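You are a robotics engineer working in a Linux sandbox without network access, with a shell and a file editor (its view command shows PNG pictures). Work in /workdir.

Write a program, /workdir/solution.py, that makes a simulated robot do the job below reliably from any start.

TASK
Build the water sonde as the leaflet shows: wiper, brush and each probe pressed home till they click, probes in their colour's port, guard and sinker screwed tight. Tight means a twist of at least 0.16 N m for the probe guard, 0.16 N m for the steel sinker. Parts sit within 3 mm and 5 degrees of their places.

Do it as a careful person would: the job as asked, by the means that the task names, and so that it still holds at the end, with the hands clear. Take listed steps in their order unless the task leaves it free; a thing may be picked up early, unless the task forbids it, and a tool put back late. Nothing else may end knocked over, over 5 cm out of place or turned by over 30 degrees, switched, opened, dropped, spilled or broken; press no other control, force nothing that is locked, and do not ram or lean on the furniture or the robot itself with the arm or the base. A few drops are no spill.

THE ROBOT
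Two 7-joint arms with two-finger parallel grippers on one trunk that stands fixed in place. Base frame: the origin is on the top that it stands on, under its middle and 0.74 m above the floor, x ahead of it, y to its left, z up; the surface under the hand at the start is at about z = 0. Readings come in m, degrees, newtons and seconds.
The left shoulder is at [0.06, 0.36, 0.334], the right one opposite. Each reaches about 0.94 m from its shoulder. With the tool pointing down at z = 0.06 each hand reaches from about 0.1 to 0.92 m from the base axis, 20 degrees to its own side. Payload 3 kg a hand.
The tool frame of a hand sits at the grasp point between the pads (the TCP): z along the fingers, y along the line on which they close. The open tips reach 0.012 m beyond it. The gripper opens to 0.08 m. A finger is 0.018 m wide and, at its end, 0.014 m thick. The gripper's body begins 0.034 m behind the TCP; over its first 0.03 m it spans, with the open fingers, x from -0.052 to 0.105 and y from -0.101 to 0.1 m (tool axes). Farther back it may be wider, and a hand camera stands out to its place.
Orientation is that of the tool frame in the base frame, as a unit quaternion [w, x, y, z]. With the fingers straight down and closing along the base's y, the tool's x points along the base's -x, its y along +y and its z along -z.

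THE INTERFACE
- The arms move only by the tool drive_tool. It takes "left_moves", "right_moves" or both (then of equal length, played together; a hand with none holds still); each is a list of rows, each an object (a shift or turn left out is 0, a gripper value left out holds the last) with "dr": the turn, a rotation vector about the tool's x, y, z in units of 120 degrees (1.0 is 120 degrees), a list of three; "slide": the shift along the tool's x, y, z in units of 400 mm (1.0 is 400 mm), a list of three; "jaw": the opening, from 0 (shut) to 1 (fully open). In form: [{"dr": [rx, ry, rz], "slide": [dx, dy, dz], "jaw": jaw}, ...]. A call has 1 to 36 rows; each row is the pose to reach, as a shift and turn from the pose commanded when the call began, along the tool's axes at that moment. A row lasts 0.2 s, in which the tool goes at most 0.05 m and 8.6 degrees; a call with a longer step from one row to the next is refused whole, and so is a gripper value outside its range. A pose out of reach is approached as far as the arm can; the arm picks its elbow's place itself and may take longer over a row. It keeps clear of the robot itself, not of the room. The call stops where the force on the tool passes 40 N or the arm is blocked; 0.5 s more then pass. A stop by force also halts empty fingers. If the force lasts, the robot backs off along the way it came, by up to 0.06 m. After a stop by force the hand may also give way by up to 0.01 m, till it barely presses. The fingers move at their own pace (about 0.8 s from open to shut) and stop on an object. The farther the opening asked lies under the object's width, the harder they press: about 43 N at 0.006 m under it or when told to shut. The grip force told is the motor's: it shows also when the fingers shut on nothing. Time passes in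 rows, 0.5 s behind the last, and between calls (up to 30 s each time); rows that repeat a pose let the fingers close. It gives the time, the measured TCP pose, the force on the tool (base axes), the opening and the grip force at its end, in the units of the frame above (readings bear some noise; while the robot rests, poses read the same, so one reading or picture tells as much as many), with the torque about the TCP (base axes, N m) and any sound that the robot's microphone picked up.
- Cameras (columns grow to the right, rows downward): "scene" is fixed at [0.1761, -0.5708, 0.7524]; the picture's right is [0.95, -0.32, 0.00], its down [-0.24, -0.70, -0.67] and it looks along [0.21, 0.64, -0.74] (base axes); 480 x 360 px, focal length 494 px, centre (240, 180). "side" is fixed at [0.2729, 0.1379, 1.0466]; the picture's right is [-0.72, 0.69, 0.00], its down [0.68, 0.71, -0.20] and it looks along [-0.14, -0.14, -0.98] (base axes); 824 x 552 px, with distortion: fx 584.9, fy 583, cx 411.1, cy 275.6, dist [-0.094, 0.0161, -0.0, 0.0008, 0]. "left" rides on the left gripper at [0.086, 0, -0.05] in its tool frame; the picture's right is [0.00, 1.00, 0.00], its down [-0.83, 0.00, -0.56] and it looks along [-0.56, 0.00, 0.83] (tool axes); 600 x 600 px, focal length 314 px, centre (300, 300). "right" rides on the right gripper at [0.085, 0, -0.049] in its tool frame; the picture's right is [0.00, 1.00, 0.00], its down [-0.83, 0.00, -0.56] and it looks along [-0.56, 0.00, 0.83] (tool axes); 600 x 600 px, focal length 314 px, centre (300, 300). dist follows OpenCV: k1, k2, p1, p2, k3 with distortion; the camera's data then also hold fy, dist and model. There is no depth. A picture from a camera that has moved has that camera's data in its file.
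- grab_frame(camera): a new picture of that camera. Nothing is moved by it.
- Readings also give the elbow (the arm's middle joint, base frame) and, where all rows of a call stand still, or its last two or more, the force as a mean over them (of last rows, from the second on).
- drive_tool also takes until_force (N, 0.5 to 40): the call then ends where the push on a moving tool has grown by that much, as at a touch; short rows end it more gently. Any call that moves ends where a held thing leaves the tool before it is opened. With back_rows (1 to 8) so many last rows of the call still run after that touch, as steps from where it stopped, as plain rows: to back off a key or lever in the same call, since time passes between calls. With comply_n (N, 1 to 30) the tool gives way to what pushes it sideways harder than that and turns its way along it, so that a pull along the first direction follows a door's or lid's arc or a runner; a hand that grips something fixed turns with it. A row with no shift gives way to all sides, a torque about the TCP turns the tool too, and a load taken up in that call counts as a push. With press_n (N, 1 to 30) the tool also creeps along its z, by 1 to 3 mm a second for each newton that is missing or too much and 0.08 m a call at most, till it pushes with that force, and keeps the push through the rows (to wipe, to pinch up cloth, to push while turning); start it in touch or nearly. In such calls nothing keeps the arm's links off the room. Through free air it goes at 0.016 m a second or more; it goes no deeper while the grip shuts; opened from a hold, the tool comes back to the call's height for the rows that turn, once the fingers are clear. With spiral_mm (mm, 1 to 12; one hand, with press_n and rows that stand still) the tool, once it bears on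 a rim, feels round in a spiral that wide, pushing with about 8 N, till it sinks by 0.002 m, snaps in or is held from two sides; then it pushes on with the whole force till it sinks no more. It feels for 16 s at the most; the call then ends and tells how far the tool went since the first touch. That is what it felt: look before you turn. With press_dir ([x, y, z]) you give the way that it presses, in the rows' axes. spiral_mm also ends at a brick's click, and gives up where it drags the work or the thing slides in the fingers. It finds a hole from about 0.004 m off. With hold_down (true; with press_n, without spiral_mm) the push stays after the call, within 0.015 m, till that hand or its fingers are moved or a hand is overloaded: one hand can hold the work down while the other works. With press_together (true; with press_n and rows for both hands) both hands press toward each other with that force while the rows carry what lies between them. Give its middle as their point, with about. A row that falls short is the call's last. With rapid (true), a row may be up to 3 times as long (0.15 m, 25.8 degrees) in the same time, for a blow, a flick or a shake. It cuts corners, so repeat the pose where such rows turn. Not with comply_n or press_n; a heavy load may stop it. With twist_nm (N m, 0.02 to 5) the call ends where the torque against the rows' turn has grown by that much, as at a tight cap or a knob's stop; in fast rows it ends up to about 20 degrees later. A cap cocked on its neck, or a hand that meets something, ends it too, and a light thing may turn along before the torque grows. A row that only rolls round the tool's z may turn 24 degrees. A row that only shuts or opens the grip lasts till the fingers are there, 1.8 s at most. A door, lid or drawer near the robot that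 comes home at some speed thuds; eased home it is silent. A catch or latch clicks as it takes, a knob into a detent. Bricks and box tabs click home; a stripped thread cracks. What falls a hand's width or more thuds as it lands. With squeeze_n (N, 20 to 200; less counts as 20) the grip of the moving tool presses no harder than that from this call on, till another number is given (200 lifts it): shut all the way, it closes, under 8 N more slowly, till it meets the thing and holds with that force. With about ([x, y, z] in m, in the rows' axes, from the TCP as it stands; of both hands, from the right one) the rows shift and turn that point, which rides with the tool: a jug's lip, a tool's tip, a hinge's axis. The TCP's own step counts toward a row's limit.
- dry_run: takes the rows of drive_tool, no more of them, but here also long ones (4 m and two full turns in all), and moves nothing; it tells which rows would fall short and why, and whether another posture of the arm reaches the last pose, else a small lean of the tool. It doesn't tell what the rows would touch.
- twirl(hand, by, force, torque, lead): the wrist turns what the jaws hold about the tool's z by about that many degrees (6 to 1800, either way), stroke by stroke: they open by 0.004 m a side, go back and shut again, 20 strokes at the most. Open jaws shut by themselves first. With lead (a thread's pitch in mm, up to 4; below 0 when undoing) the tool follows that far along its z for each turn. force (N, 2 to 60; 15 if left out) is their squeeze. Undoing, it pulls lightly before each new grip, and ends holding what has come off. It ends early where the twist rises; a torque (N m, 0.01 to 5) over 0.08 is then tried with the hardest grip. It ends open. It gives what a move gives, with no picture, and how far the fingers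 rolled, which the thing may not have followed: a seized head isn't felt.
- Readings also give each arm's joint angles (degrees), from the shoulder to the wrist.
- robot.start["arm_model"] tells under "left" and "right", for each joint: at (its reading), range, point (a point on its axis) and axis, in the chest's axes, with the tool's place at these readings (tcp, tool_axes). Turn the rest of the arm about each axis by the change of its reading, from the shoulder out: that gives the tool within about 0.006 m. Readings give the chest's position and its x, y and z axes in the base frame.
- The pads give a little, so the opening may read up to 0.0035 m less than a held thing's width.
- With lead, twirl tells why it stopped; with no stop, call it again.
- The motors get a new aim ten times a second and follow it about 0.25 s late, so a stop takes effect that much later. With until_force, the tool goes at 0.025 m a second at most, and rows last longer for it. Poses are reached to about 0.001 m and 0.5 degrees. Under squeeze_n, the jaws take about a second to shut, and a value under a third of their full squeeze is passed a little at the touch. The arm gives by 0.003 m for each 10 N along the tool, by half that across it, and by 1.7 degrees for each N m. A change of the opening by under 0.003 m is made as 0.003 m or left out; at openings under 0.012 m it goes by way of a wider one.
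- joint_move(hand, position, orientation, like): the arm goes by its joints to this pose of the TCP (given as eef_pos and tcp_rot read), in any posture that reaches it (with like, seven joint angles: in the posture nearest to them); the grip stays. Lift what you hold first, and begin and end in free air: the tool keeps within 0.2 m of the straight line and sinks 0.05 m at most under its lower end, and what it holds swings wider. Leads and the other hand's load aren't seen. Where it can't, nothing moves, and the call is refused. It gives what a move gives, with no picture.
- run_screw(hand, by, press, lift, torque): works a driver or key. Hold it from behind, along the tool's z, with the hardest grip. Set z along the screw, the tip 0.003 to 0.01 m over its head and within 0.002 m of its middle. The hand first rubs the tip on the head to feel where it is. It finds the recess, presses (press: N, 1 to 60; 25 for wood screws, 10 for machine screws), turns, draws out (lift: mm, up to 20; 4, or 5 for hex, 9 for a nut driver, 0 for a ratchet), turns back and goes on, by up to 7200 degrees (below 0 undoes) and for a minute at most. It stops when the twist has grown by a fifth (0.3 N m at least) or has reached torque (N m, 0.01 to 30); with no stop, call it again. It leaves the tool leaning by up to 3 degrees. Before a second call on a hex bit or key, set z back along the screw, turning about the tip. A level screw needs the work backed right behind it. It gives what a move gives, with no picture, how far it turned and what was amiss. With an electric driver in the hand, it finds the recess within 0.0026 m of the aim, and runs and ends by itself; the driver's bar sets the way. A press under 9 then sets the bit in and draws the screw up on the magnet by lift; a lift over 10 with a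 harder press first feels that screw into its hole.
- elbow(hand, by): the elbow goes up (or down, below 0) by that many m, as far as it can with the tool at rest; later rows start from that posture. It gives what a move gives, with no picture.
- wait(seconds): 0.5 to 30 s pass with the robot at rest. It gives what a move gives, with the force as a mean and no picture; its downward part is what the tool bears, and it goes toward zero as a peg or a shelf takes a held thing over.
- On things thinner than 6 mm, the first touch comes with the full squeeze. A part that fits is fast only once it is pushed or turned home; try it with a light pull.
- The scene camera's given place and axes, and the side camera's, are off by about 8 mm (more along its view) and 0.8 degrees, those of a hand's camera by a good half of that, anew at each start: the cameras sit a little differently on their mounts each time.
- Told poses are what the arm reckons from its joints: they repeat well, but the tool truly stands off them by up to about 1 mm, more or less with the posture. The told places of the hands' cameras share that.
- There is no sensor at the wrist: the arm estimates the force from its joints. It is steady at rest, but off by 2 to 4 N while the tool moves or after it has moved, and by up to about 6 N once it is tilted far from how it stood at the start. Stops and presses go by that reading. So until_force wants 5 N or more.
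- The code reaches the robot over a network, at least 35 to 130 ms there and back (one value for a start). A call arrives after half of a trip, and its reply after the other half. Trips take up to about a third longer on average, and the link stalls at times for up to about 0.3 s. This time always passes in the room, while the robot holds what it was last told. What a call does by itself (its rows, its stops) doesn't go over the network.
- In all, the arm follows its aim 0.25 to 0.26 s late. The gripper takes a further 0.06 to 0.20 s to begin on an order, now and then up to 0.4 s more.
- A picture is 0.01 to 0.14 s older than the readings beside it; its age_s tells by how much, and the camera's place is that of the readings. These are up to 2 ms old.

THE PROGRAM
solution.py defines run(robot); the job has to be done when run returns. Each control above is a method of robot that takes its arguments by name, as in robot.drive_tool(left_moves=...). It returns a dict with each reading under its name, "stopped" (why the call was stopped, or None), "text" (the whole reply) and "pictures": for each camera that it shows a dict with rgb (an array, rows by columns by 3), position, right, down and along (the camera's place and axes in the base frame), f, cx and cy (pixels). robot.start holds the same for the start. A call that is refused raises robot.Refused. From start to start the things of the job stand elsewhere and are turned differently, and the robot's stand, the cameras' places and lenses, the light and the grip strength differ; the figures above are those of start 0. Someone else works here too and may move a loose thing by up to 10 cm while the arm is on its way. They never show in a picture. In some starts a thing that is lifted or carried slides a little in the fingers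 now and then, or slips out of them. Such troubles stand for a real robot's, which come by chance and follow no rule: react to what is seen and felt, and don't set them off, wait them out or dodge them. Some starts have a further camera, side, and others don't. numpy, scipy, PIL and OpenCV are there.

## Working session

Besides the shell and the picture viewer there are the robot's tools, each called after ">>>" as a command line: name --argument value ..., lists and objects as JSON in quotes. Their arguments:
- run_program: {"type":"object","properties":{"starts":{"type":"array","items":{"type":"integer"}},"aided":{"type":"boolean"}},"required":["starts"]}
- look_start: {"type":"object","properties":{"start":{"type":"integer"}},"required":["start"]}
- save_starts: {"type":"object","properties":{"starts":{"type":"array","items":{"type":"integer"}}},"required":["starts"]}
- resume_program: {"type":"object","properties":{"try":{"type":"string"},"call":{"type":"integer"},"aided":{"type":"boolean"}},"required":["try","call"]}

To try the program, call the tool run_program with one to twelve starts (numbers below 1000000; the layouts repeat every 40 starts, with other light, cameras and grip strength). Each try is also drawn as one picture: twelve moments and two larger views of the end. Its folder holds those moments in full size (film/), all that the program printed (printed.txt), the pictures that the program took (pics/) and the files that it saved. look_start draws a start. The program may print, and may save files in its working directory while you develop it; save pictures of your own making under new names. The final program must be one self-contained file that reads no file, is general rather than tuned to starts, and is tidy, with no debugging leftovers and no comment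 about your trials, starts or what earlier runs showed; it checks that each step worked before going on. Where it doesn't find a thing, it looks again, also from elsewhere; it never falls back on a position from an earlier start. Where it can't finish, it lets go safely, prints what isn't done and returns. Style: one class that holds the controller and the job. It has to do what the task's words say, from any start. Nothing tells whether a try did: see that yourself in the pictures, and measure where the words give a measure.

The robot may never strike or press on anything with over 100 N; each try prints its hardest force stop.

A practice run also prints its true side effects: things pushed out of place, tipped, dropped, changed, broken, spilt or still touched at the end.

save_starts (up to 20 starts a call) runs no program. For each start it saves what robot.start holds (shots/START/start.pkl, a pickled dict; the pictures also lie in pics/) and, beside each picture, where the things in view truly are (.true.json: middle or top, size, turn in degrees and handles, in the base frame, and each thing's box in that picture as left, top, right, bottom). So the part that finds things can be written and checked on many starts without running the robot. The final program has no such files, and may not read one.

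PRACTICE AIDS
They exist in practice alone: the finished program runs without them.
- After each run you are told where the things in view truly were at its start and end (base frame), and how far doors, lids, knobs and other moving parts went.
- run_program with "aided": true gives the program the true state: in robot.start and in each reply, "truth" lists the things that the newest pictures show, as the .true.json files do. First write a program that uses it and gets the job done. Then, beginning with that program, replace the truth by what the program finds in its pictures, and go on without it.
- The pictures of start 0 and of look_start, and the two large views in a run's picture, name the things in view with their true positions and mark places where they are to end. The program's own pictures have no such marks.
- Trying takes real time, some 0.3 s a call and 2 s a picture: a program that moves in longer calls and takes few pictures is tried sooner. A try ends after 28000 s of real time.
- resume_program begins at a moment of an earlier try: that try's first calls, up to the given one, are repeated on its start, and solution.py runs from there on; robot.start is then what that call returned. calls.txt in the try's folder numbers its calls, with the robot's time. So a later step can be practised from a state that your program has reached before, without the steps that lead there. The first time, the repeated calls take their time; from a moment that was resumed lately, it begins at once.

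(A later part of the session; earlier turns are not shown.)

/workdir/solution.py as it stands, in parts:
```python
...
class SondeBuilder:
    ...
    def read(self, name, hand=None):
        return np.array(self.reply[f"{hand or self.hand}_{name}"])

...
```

>>> run_program --starts '[428,429,430,431,432,433,434,435,436,437,438,439]'

```text
start 428: the program ran to its end; ended at 581 s after 362 calls; force stops 0; side effects: none; picture: runs/081_start428/film.png
truly, at the start (base frame, m): wiper motor middle [0.159, 0.217, 0.052], turned -127.0 degrees; acidity probe middle [0.229, 0.227, 0.047], turned -127.0 degrees; conductivity probe middle [0.219, 0.297, 0.047], turned -127.0 degrees; oxygen probe middle [0.198, 0.187, 0.047], turned -127.0 degrees; turbidity probe middle [0.189, 0.257, 0.047], turned -127.0 degrees; nitrate probe middle [0.259, 0.266, 0.047], turned -127.0 degrees; wiper brush middle [0.455, -0.288, 0.008], turned 87.0 degrees; probe guard middle [0.376, -0.125, 0.043], turned -69.0 degrees; steel sinker middle [0.137, -0.178, 0.011], turned 66.0 degrees; leaflet middle [0.604, 0.018, 0.133], turned -91.0 degrees; bleed knob middle [0.39, 0.46, 0.01], turned -90.0 degrees; vacuum gauge middle [0.4, 0.55, 0.017], turned -90.0 degrees; extraction cartridge middle [0.295, 0.441, 0.047], turned -90.0 degrees; extraction cartridge middle [0.295, 0.487, 0.047], turned -90.0 degrees; extraction cartridge middle [0.295, 0.533, 0.047], turned -90.0 degrees; extraction cartridge middle [0.295, 0.579, 0.047], turned -90.0 degrees
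truly, at the end (base frame, m): wiper motor middle [0.29, 0.0, 0.135], turned -1.0 degrees; acidity probe middle [0.261, 0.0, 0.13], turned -54.0 degrees; conductivity probe middle [0.281, -0.027, 0.13], turned -29.0 degrees; oxygen probe middle [0.313, -0.017, 0.13], turned -54.0 degrees; turbidity probe middle [0.314, 0.017, 0.13], turned -51.0 degrees; nitrate probe middle [0.281, 0.027, 0.13], turned -151.0 degrees; wiper brush middle [0.29, 0.0, 0.176], turned 90.0 degrees; probe guard middle [0.29, 0.0, 0.161], turned 140.0 degrees; steel sinker middle [0.29, 0.0, 0.225], turned 4.0 degrees
The sonde is built.

start 429: the program ran to its end; ended at 720 s after 434 calls; force stops 0; side effects: none; picture: runs/081_start429/film.png
truly, at the start (base frame, m): wiper motor middle [0.223, 0.043, 0.052], turned -122.0 degrees; acidity probe middle [0.292, 0.06, 0.047], turned -122.0 degrees; conductivity probe middle [0.275, 0.129, 0.047], turned -122.0 degrees; oxygen probe middle [0.265, 0.017, 0.047], turned -122.0 degrees; turbidity probe middle [0.249, 0.086, 0.047], turned -122.0 degrees; nitrate probe middle [0.318, 0.102, 0.047], turned -122.0 degrees; wiper brush middle [0.395, -0.026, 0.008], turned -74.0 degrees; probe guard middle [0.296, -0.352, 0.043], turned -57.0 degrees; steel sinker middle [0.127, -0.088, 0.011], turned -85.0 degrees; bleed knob middle [0.39, 0.36, 0.01], turned -90.0 degrees; leaflet middle [0.523, -0.043, 0.133], turned -90.0 degrees; extraction cartridge middle [0.295, 0.341, 0.047], turned -90.0 degrees; extraction cartridge middle [0.295, 0.387, 0.047], turned -90.0 degrees; vacuum gauge middle [0.4, 0.45, 0.017], turned -90.0 degrees; extraction cartridge middle [0.295, 0.433, 0.047], turned -90.0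 degrees; flow valve middle [0.245, 0.341, 0.025], turned -90.0 degrees
truly, at the end (base frame, m): wiper motor middle [0.29, -0.1, 0.135], turned -95.0 degrees; acidity probe middle [0.261, -0.1, 0.13], turned 158.0 degrees; conductivity probe middle [0.281, -0.128, 0.13], turned -158.0 degrees; oxygen probe middle [0.313, -0.117, 0.13], turned -23.0 degrees; turbidity probe middle [0.314, -0.083, 0.13], turned -41.0 degrees; nitrate probe middle [0.281, -0.073, 0.13], turned -151.0 degrees; wiper brush middle [0.29, -0.101, 0.176], turned -91.0 degrees; probe guard middle [0.29, -0.1, 0.161], turned -4.0 degrees; steel sinker middle [0.29, -0.1, 0.225], turned -47.0 degrees
The sonde is built.

start 430: the program ran to its end; ended at 584 s after 361 calls; force stops 0; side effects: none; picture: runs/081_start430/film.png
truly, at the start (base frame, m): wiper motor middle [0.19, 0.165, 0.052], turned -113.0 degrees; acidity probe middle [0.256, 0.191, 0.047], turned -113.0 degrees; conductivity probe middle [0.229, 0.257, 0.047], turned -113.0 degrees; oxygen probe middle [0.236, 0.145, 0.047], turned -113.0 degrees; turbidity probe middle [0.209, 0.211, 0.047], turned -113.0 degrees; nitrate probe middle [0.275, 0.238, 0.047], turned -113.0 degrees; wiper brush middle [0.302, -0.155, 0.008], turned 18.0 degrees; probe guard middle [0.405, 0.152, 0.043], turned 68.0 degrees; steel sinker middle [0.182, -0.283, 0.011], turned -18.0 degrees; leaflet middle [0.612, 0.012, 0.133], turned -89.0 degrees; bleed knob middle [0.39, 0.46, 0.01], turned -90.0 degrees; extraction cartridge middle [0.295, 0.441, 0.047], turned -90.0 degrees
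truly, at the end (base frame, m): wiper motor middle [0.29, 0.0, 0.135], turned 140.0 degrees; acidity probe middle [0.26, 0.0, 0.13], turned -161.0 degrees; conductivity probe middle [0.281, -0.028, 0.13], turned -146.0 degrees; oxygen probe middle [0.314, -0.017, 0.13], turned 169.0 degrees; turbidity probe middle [0.313, 0.017, 0.13], turned 138.0 degrees; nitrate probe middle [0.281, 0.027, 0.13], turned -5.0 degrees; wiper brush middle [0.291, 0.0, 0.176], turned -89.0 degrees; probe guard middle [0.29, 0.0, 0.161], turned -25.0 degrees; steel sinker middle [0.29, 0.0, 0.225], turned -71.0 degrees
The sonde is built.

start 431: the program ran to its end; ended at 642 s after 407 calls; force stops 0; side effects: none; picture: runs/081_start431/film.png
truly, at the start (base frame, m): wiper motor middle [0.236, 0.126, 0.052], turned -91.0 degrees; acidity probe middle [0.287, 0.175, 0.047], turned -91.0 degrees; conductivity probe middle [0.237, 0.226, 0.047], turned -91.0 degrees; oxygen probe middle [0.286, 0.125, 0.047], turned -91.0 degrees; turbidity probe middle [0.237, 0.176, 0.047], turned -91.0 degrees; nitrate probe middle [0.287, 0.225, 0.047], turned -91.0 degrees; wiper brush middle [0.307, -0.119, 0.008], turned 176.0 degrees; probe guard middle [0.337, -0.351, 0.043], turned -104.0 degrees; steel sinker middle [0.155, -0.14, 0.011], turned 174.0 degrees; leaflet middle [0.591, -0.041, 0.133], turned -87.0 degrees; bleed knob middle [0.39, 0.46, 0.01], turned -90.0 degrees; extraction cartridge middle [0.295, 0.441, 0.047], turned -90.0 degrees; probe block middle [0.262, 0.175, 0.011], turned -91.0 degrees; extraction cartridge middle [0.295, 0.487, 0.047], turned -90.0 degrees; flow valve middle [0.245, 0.441, 0.025], turned -90.0 degrees;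 vacuum gauge middle [0.4, 0.55, 0.017], turned -90.0 degrees
truly, at the end (base frame, m): wiper motor middle [0.29, 0.0, 0.135], turned -154.0 degrees; acidity probe middle [0.261, 0.0, 0.13], turned 165.0 degrees; conductivity probe middle [0.281, -0.028, 0.13], turned -155.0 degrees; oxygen probe middle [0.314, -0.017, 0.13], turned -19.0 degrees; turbidity probe middle [0.313, 0.017, 0.13], turned -37.0 degrees; nitrate probe middle [0.281, 0.027, 0.13], turned -103.0 degrees; wiper brush middle [0.29, 0.0, 0.176], turned -90.0 degrees; probe guard middle [0.29, 0.0, 0.161], turned 80.0 degrees; steel sinker middle [0.29, 0.0, 0.225], turned 50.0 degrees
Trouble with the guard: it slipped out of the fingers
The sonde is built.

start 432: the program ran to its end; ended at 564 s after 354 calls; force stops 0; side effects: none; picture: runs/081_start432/film.png
truly, at the start (base frame, m): wiper motor middle [0.203, 0.107, 0.052], turned -87.0 degrees; acidity probe middle [0.25, 0.16, 0.047], turned -87.0 degrees; conductivity probe middle [0.197, 0.207, 0.047], turned -87.0 degrees; oxygen probe middle [0.253, 0.11, 0.047], turned -87.0 degrees; turbidity probe middle [0.2, 0.157, 0.047], turned -87.0 degrees; nitrate probe middle [0.247, 0.21, 0.047], turned -87.0 degrees; wiper brush middle [0.345, 0.248, 0.008], turned -163.0 degrees; probe guard middle [0.406, 0.013, 0.043], turned 7.0 degrees; steel sinker middle [0.358, -0.231, 0.011], turned -78.0 degrees; leaflet middle [0.589, -0.092, 0.133], turned -93.0 degrees; bleed knob middle [0.39, 0.46, 0.01], turned -90.0 degrees; vacuum gauge middle [0.4, 0.55, 0.017], turned -90.0 degrees; extraction cartridge middle [0.295, 0.441, 0.047], turned -90.0 degrees; extraction cartridge middle [0.295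, 0.487, 0.047], turned -90.0 degrees; extraction cartridge middle [0.295, 0.533, 0.047], turned -90.0 degrees; extraction cartridge middle [0.295, 0.579, 0.047], turned -90.0 degrees
truly, at the end (base frame, m): wiper motor middle [0.29, 0.0, 0.135], turned -41.0 degrees; acidity probe middle [0.261, 0.0, 0.13], turned 166.0 degrees; conductivity probe middle [0.281, -0.028, 0.13], turned -149.0 degrees; oxygen probe middle [0.313, -0.017, 0.13], turned -15.0 degrees; turbidity probe middle [0.313, 0.016, 0.13], turned -50.0 degrees; nitrate probe middle [0.282, 0.027, 0.13], turned 25.0 degrees; wiper brush middle [0.289, 0.0, 0.176], turned 90.0 degrees; probe guard middle [0.29, 0.0, 0.161], turned 82.0 degrees; steel sinker middle [0.29, 0.0, 0.225], turned -148.0 degrees
The sonde is built.

start 433: the program ran to its end; ended at 642 s after 370 calls; force stops 0; side effects: none; picture: runs/081_start433/film.png
truly, at the start (base frame, m): wiper motor middle [0.16, 0.064, 0.052], turned -58.0 degrees; acidity probe middle [0.176, 0.133, 0.047], turned -58.0 degrees; conductivity probe middle [0.107, 0.149, 0.047], turned -58.0 degrees; oxygen probe middle [0.202, 0.091, 0.047], turned -58.0 degrees; turbidity probe middle [0.133, 0.107, 0.047], turned -58.0 degrees; nitrate probe middle [0.15, 0.176, 0.047], turned -58.0 degrees; wiper brush middle [0.371, -0.271, 0.008], turned -91.0 degrees; probe guard middle [0.269, -0.24, 0.043], turned 130.0 degrees; steel sinker middle [0.47, -0.389, 0.011], turned -104.0 degrees; leaflet middle [0.494, 0.028, 0.133], turned -88.0 degrees
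truly, at the end (base frame, m): wiper motor middle [0.29, -0.1, 0.135], turned 5.0 degrees; acidity probe middle [0.261, -0.1, 0.13], turned 167.0 degrees; conductivity probe middle [0.281, -0.127, 0.13], turned 22.0 degrees; oxygen probe middle [0.314, -0.117, 0.13], turned -13.0 degrees; turbidity probe middle [0.313, -0.083, 0.13], turned 132.0 degrees; nitrate probe middle [0.281, -0.073, 0.13], turned -106.0 degrees; wiper brush middle [0.29, -0.1, 0.176], turned -90.0 degrees; probe guard middle [0.29, -0.1, 0.161], turned 137.0 degrees; steel sinker middle [0.29, -0.1, 0.225], turned -38.0 degrees; leaflet middle [0.604, 0.64, 0.133], turned -90.0 degrees; leaflet middle [0.494, 0.028, 0.133], turned -88.0 degrees
The sonde is built.

start 434: the program ran to its end; ended at 890 s after 537 calls; force stops 1, the hardest at 40 N; side effects: none; picture: runs/081_start434/film.png
truly, at the start (base frame, m): wiper motor middle [0.228, 0.147, 0.052], turned -67.0 degrees; acidity probe middle [0.255, 0.213, 0.047], turned -67.0 degrees; conductivity probe middle [0.189, 0.24, 0.047], turned -67.0 degrees; oxygen probe middle [0.274, 0.167, 0.047], turned -67.0 degrees; turbidity probe middle [0.208, 0.194, 0.047], turned -67.0 degrees; nitrate probe middle [0.235, 0.259, 0.047], turned -67.0 degrees; wiper brush middle [0.357, -0.264, 0.008], turned -75.0 degrees; probe guard middle [0.411, 0.096, 0.043], turned 169.0 degrees; steel sinker middle [0.267, -0.165, 0.011], turned -50.0 degrees; leaflet middle [0.604, 0.0, 0.133], turned -90.0 degrees; bleed knob middle [0.39, 0.46, 0.01], turned -90.0 degrees; extraction cartridge middle [0.295, 0.441, 0.047], turned -90.0 degrees
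truly, at the end (base frame, m): wiper motor middle [0.29, 0.0, 0.135], turned -41.0 degrees; acidity probe middle [0.261, 0.0, 0.13], turned -23.0 degrees; conductivity probe middle [0.281, -0.027, 0.13], turned 25.0 degrees; oxygen probe middle [0.313, -0.017, 0.13], turned 141.0 degrees; turbidity probe middle [0.314, 0.017, 0.13], turned 128.0 degrees; nitrate probe middle [0.281, 0.027, 0.13], turned -139.0 degrees; wiper brush middle [0.29, 0.0, 0.176], turned 90.0 degrees; probe guard middle [0.29, 0.0, 0.161], turned -29.0 degrees; steel sinker middle [0.29, 0.0, 0.225], turned 49.0 degrees
Trouble with the green probe: it slipped out of the fingers
Trouble with the guard: it slipped out of the fingers
Trouble with the guard: it slipped out of the fingers
Trouble with the guard: the fingers missed it
The sonde is built.

start 435: the program ran to its end; ended at 672 s after 406 calls; force stops 0; side effects: none; picture: runs/081_start435/film.png
truly, at the start (base frame, m): wiper motor middle [0.227, 0.158, 0.052], turned -96.0 degrees; acidity probe middle [0.282, 0.203, 0.047], turned -96.0 degrees; conductivity probe middle [0.237, 0.258, 0.047], turned -96.0 degrees; oxygen probe middle [0.277, 0.153, 0.047], turned -96.0 degrees; turbidity probe middle [0.232, 0.208, 0.047], turned -96.0 degrees; nitrate probe middle [0.287, 0.253, 0.047], turned -96.0 degrees; wiper brush middle [0.433, -0.334, 0.008], turned 50.0 degrees; probe guard middle [0.1, -0.18, 0.043], turned -43.0 degrees; steel sinker middle [0.394, -0.118, 0.011], turned -128.0 degrees; leaflet middle [0.577, 0.026, 0.133], turned -82.0 degrees; bleed knob middle [0.39, 0.46, 0.01], turned -90.0 degrees; vacuum gauge middle [0.4, 0.55, 0.017], turned -90.0 degrees; extraction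 cartridge middle [0.295, 0.441, 0.047], turned -90.0 degrees; extraction cartridge middle [0.295, 0.487, 0.047], turned -90.0 degrees
truly, at the end (base frame, m): wiper motor middle [0.29, 0.0, 0.135], turned -44.0 degrees; acidity probe middle [0.261, 0.0, 0.13], turned -3.0 degrees; conductivity probe middle [0.281, -0.028, 0.13], turned -164.0 degrees; oxygen probe middle [0.313, -0.017, 0.13], turned -26.0 degrees; turbidity probe middle [0.313, 0.017, 0.13], turned -46.0 degrees; nitrate probe middle [0.281, 0.028, 0.13], turned -140.0 degrees; wiper brush middle [0.29, 0.0, 0.176], turned 90.0 degrees; probe guard middle [0.29, 0.0, 0.161], turned 68.0 degrees; steel sinker middle [0.29, 0.0, 0.225], turned 72.0 degrees; leaflet middle [0.604, 0.74, 0.133], turned -90.0 degrees
Trouble with the red probe: it slipped out of the fingers
The sonde is built.

start 436: the program ran to its end; ended at 563 s after 357 calls; force stops 0; side effects: none; picture: runs/081_start436/film.png
truly, at the start (base frame, m): wiper motor middle [0.298, 0.109, 0.052], turned -73.0 degrees; acidity probe middle [0.33, 0.172, 0.047], turned -73.0 degrees; conductivity probe middle [0.268, 0.205, 0.047], turned -73.0 degrees; oxygen probe middle [0.345, 0.124, 0.047], turned -73.0 degrees; turbidity probe middle [0.283, 0.157, 0.047], turned -73.0 degrees; nitrate probe middle [0.316, 0.219, 0.047], turned -73.0 degrees; wiper brush middle [0.12, -0.09, 0.008], turned -138.0 degrees; probe guard middle [0.333, -0.171, 0.043], turned 30.0 degrees; steel sinker middle [0.168, -0.235, 0.011], turned 74.0 degrees; leaflet middle [0.548, 0.087, 0.133], turned -83.0 degrees; bleed knob middle [0.39, 0.46, 0.01], turned -90.0 degrees; extraction cartridge middle [0.295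, 0.441, 0.047], turned -90.0 degrees; extraction cartridge middle [0.295, 0.487, 0.047], turned -90.0 degrees; probe block middle [0.307, 0.164, 0.011], turned -73.0 degrees; vacuum gauge middle [0.4, 0.55, 0.017], turned -90.0 degrees; extraction cartridge middle [0.295, 0.533, 0.047], turned -90.0 degrees
truly, at the end (base frame, m): wiper motor middle [0.29, 0.0, 0.135], turned -127.0 degrees; acidity probe middle [0.261, 0.0, 0.13], turned 161.0 degrees; conductivity probe middle [0.281, -0.028, 0.13], turned -153.0 degrees; oxygen probe middle [0.314, -0.017, 0.13], turned -18.0 degrees; turbidity probe middle [0.313, 0.017, 0.13], turned -53.0 degrees; nitrate probe middle [0.281, 0.027, 0.13], turned 31.0 degrees; wiper brush middle [0.29, 0.0, 0.176], turned -90.0 degrees; probe guard middle [0.29, 0.0, 0.161], turned -111.0 degrees; steel sinker middle [0.29, 0.0, 0.225], turned 136.0 degrees
The sonde is built.

start 437: the program ran to its end; ended at 649 s after 399 calls; force stops 0; side effects: none; picture: runs/081_start437/film.png
truly, at the start (base frame, m): wiper motor middle [0.279, 0.132, 0.052], turned -117.0 degrees; acidity probe middle [0.346, 0.154, 0.047], turned -117.0 degrees; conductivity probe middle [0.324, 0.222, 0.047], turned -117.0 degrees; oxygen probe middle [0.324, 0.11, 0.047], turned -117.0 degrees; turbidity probe middle [0.302, 0.177, 0.047], turned -117.0 degrees; nitrate probe middle [0.369, 0.199, 0.047], turned -117.0 degrees; wiper brush middle [0.391, -0.09, 0.008], turned 145.0 degrees; probe guard middle [0.203, -0.124, 0.043], turned 144.0 degrees; steel sinker middle [0.322, -0.217, 0.011], turned -80.0 degrees; leaflet middle [0.579, 0.01, 0.133], turned -86.0 degrees; extraction cartridge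 middle [0.295, 0.441, 0.047], turned -90.0 degrees; bleed knob middle [0.39, 0.46, 0.01], turned -90.0 degrees; extraction cartridge middle [0.295, 0.487, 0.047], turned -90.0 degrees; probe block middle [0.324, 0.166, 0.011], turned -117.0 degrees; flow valve middle [0.245, 0.441, 0.025], turned -90.0 degrees; extraction cartridge middle [0.295, 0.533, 0.047], turned -90.0 degrees
truly, at the end (base frame, m): wiper motor middle [0.29, 0.0, 0.135], turned -44.0 degrees; acidity probe middle [0.261, 0.0, 0.13], turned 163.0 degrees; conductivity probe middle [0.281, -0.028, 0.13], turned -151.0 degrees; oxygen probe middle [0.313, -0.017, 0.13], turned -26.0 degrees; turbidity probe middle [0.314, 0.018, 0.13], turned -44.0 degrees; nitrate probe middle [0.281, 0.028, 0.13], turned -171.0 degrees; wiper brush middle [0.29, 0.0, 0.176], turned 91.0 degrees; probe guard middle [0.29, 0.0, 0.161], turned 92.0 degrees; steel sinker middle [0.29, 0.0, 0.225], turned -53.0 degrees
The sonde is built.

start 438: the program ran to its end; ended at 627 s after 373 calls; force stops 0; side effects: none; picture: runs/081_start438/film.png
truly, at the start (base frame, m): wiper motor middle [0.205, 0.27, 0.052], turned -125.0 degrees; acidity probe middle [0.275, 0.282, 0.047], turned -125.0 degrees; conductivity probe middle [0.263, 0.352, 0.047], turned -125.0 degrees; oxygen probe middle [0.246, 0.241, 0.047], turned -125.0 degrees; turbidity probe middle [0.234, 0.311, 0.047], turned -125.0 degrees; nitrate probe middle [0.304, 0.323, 0.047], turned -125.0 degrees; wiper brush middle [0.255, -0.292, 0.008], turned 54.0 degrees; probe guard middle [0.4, -0.039, 0.043], turned 139.0 degrees; steel sinker middle [0.284, -0.083, 0.011], turned 87.0 degrees; leaflet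 middle [0.599, 0.091, 0.133], turned -90.0 degrees; extraction cartridge middle [0.295, 0.541, 0.047], turned -90.0 degrees; probe block middle [0.255, 0.296, 0.011], turned -125.0 degrees; extraction cartridge middle [0.295, 0.587, 0.047], turned -90.0 degrees; bleed knob middle [0.39, 0.56, 0.01], turned -90.0 degrees; flow valve middle [0.245, 0.541, 0.025], turned -90.0 degrees; extraction cartridge middle [0.295, 0.633, 0.047], turned -90.0 degrees
truly, at the end (base frame, m): wiper motor middle [0.29, 0.1, 0.135], turned -116.0 degrees; acidity probe middle [0.261, 0.1, 0.13], turned 173.0 degrees; conductivity probe middle [0.281, 0.073, 0.13], turned 128.0 degrees; oxygen probe middle [0.313, 0.083, 0.13], turned 152.0 degrees; turbidity probe middle [0.314, 0.117, 0.13], turned -47.0 degrees; nitrate probe middle [0.281, 0.127, 0.13], turned -15.0 degrees; wiper brush middle [0.291, 0.1, 0.176], turned 90.0 degrees; probe guard middle [0.29, 0.1, 0.161], turned 38.0 degrees; steel sinker middle [0.29, 0.1, 0.225], turned 14.0 degrees
Trouble with the guard: it is not where it was
The sonde is built.

start 439: the program ran to its end; ended at 652 s after 400 calls; force stops 0; side effects: none; picture: runs/081_start439/film.png
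truly, at the start (base frame, m): wiper motor middle [0.163, 0.103, 0.052], turned -73.0 degrees; acidity probe middle [0.196, 0.165, 0.047], turned -73.0 degrees; conductivity probe middle [0.134, 0.198, 0.047], turned -73.0 degrees; oxygen probe middle [0.211, 0.117, 0.047], turned -73.0 degrees; turbidity probe middle [0.149, 0.151, 0.047], turned -73.0 degrees; nitrate probe middle [0.182, 0.213, 0.047], turned -73.0 degrees; wiper brush middle [0.394, 0.117, 0.008], turned -108.0 degrees; probe guard middle [0.264, -0.183, 0.043], turned 58.0 degrees; steel sinker middle [0.371, -0.345, 0.011], turned 135.0 degrees; leaflet middle [0.588, 0.025, 0.133], turned -92.0 degrees; extraction cartridge middle [0.295, 0.441, 0.047], turned -90.0 degrees; bleed knob middle [0.39, 0.46, 0.01], turned -90.0 degrees; extraction cartridge middle [0.295, 0.487, 0.047], turned -90.0 degrees
truly, at the end (base frame, m): wiper motor middle [0.29, 0.0, 0.135], turned -82.0 degrees; acidity probe middle [0.262, 0.0, 0.13], turned -18.0 degrees; conductivity probe middle [0.281, -0.028, 0.13], turned -153.0 degrees; oxygen probe middle [0.313, -0.017, 0.13], turned -5.0 degrees; turbidity probe middle [0.313, 0.017, 0.13], turned 160.0 degrees; nitrate probe middle [0.281, 0.028, 0.13], turned -80.0 degrees; wiper brush middle [0.29, 0.0, 0.176], turned -90.0 degrees; probe guard middle [0.29, 0.0, 0.161], turned 87.0 degrees; steel sinker middle [0.29, 0.0, 0.225], turned 153.0 degrees; leaflet middle [0.604, 0.74, 0.133], turned -90.0 degrees
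Trouble with the yellow probe: it slipped out of the fingers
The sonde is built.
```

```bash
cd /workdir && md5sum solution.py /tmp/solution_081.py && wc -l solution.py && python -c "import ast;ast.parse(open('solution.py').read());print('ok')" && ls runs | tail -15 && ls runs/081_start434 && cat runs/081_start434/printed.txt | tail -60
```

```text
70c486e9bf51b00b16dfa2950f544f57  solution.py
70c486e9bf51b00b16dfa2950f544f57  /tmp/solution_081.py
1635 solution.py
ok
078_start1016
079_start1018
080_start1019
081_start428
081_start429
081_start430
081_start431
081_start432
081_start433
081_start434
081_start435
081_start436
081_start437
081_start438
081_start439
calls.txt
film
film.png
pics
printed.txt
solution.py
Trouble with the green probe: it slipped out of the fingers
Trouble with the guard: it slipped out of the fingers
Trouble with the guard: it slipped out of the fingers
Trouble with the guard: the fingers missed it
The sonde is built.
```

View /workdir/runs/081_start434/film.png

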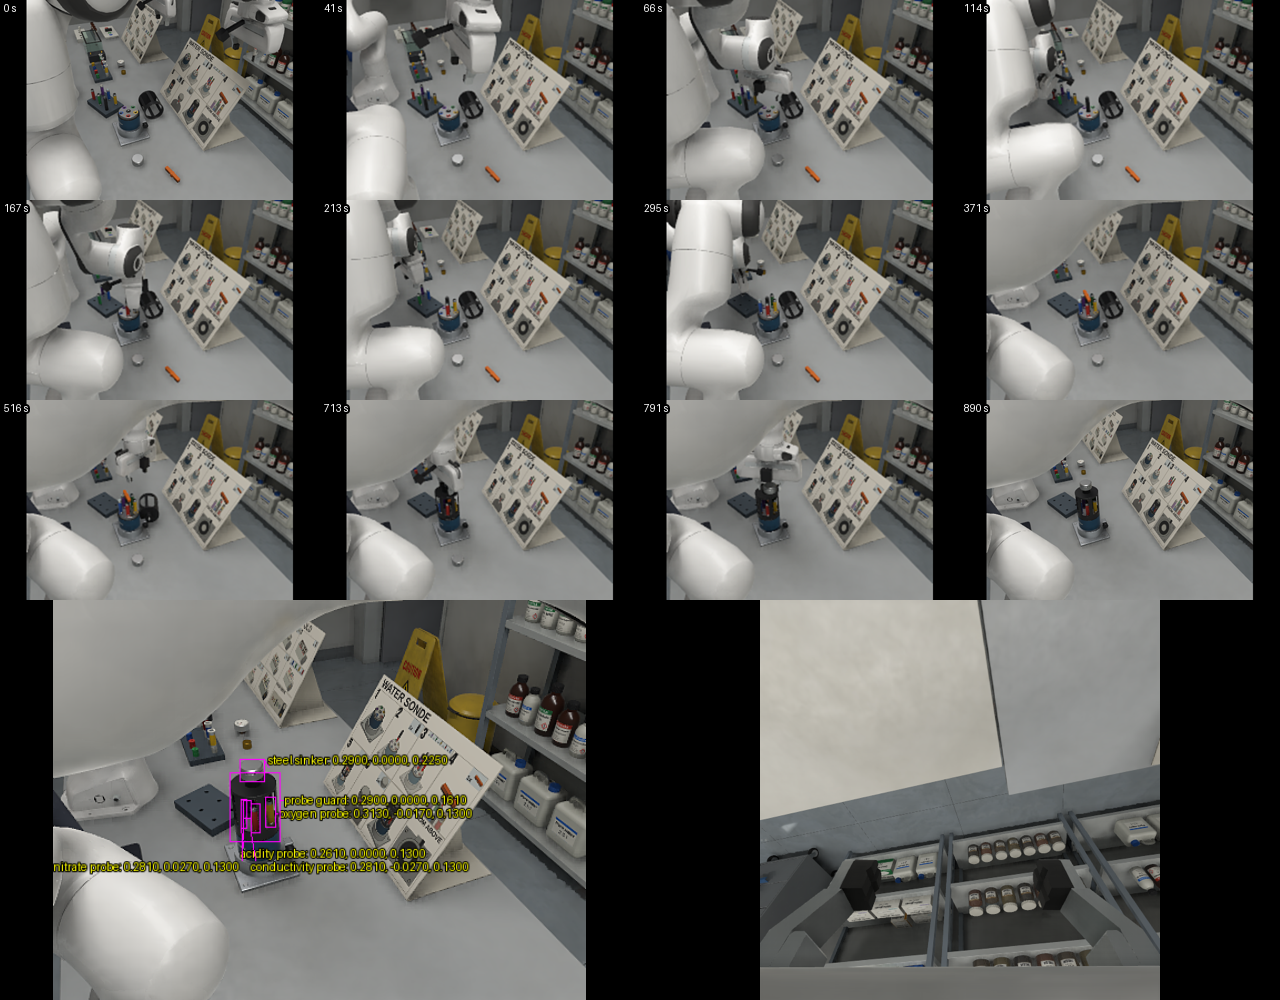

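```bash
cd /workdir && for s in $(seq 428 439); do echo "== $s"; cat runs/081_start$s/printed.txt; cmp solution.py runs/081_start$s/solution.py; done
```

```text
== 428
The sonde is built.
== 429
The sonde is built.
== 430
The sonde is built.
== 431
Trouble with the guard: it slipped out of the fingers
The sonde is built.
== 432
The sonde is built.
== 433
The sonde is built.
== 434
Trouble with the green probe: it slipped out of the fingers
Trouble with the guard: it slipped out of the fingers
Trouble with the guard: it slipped out of the fingers
Trouble with the guard: the fingers missed it
The sonde is built.
== 435
Trouble with the red probe: it slipped out of the fingers
The sonde is built.
== 436
The sonde is built.
== 437
The sonde is built.
== 438
Trouble with the guard: it is not where it was
The sonde is built.
== 439
Trouble with the yellow probe: it slipped out of the fingers
The sonde is built.
```

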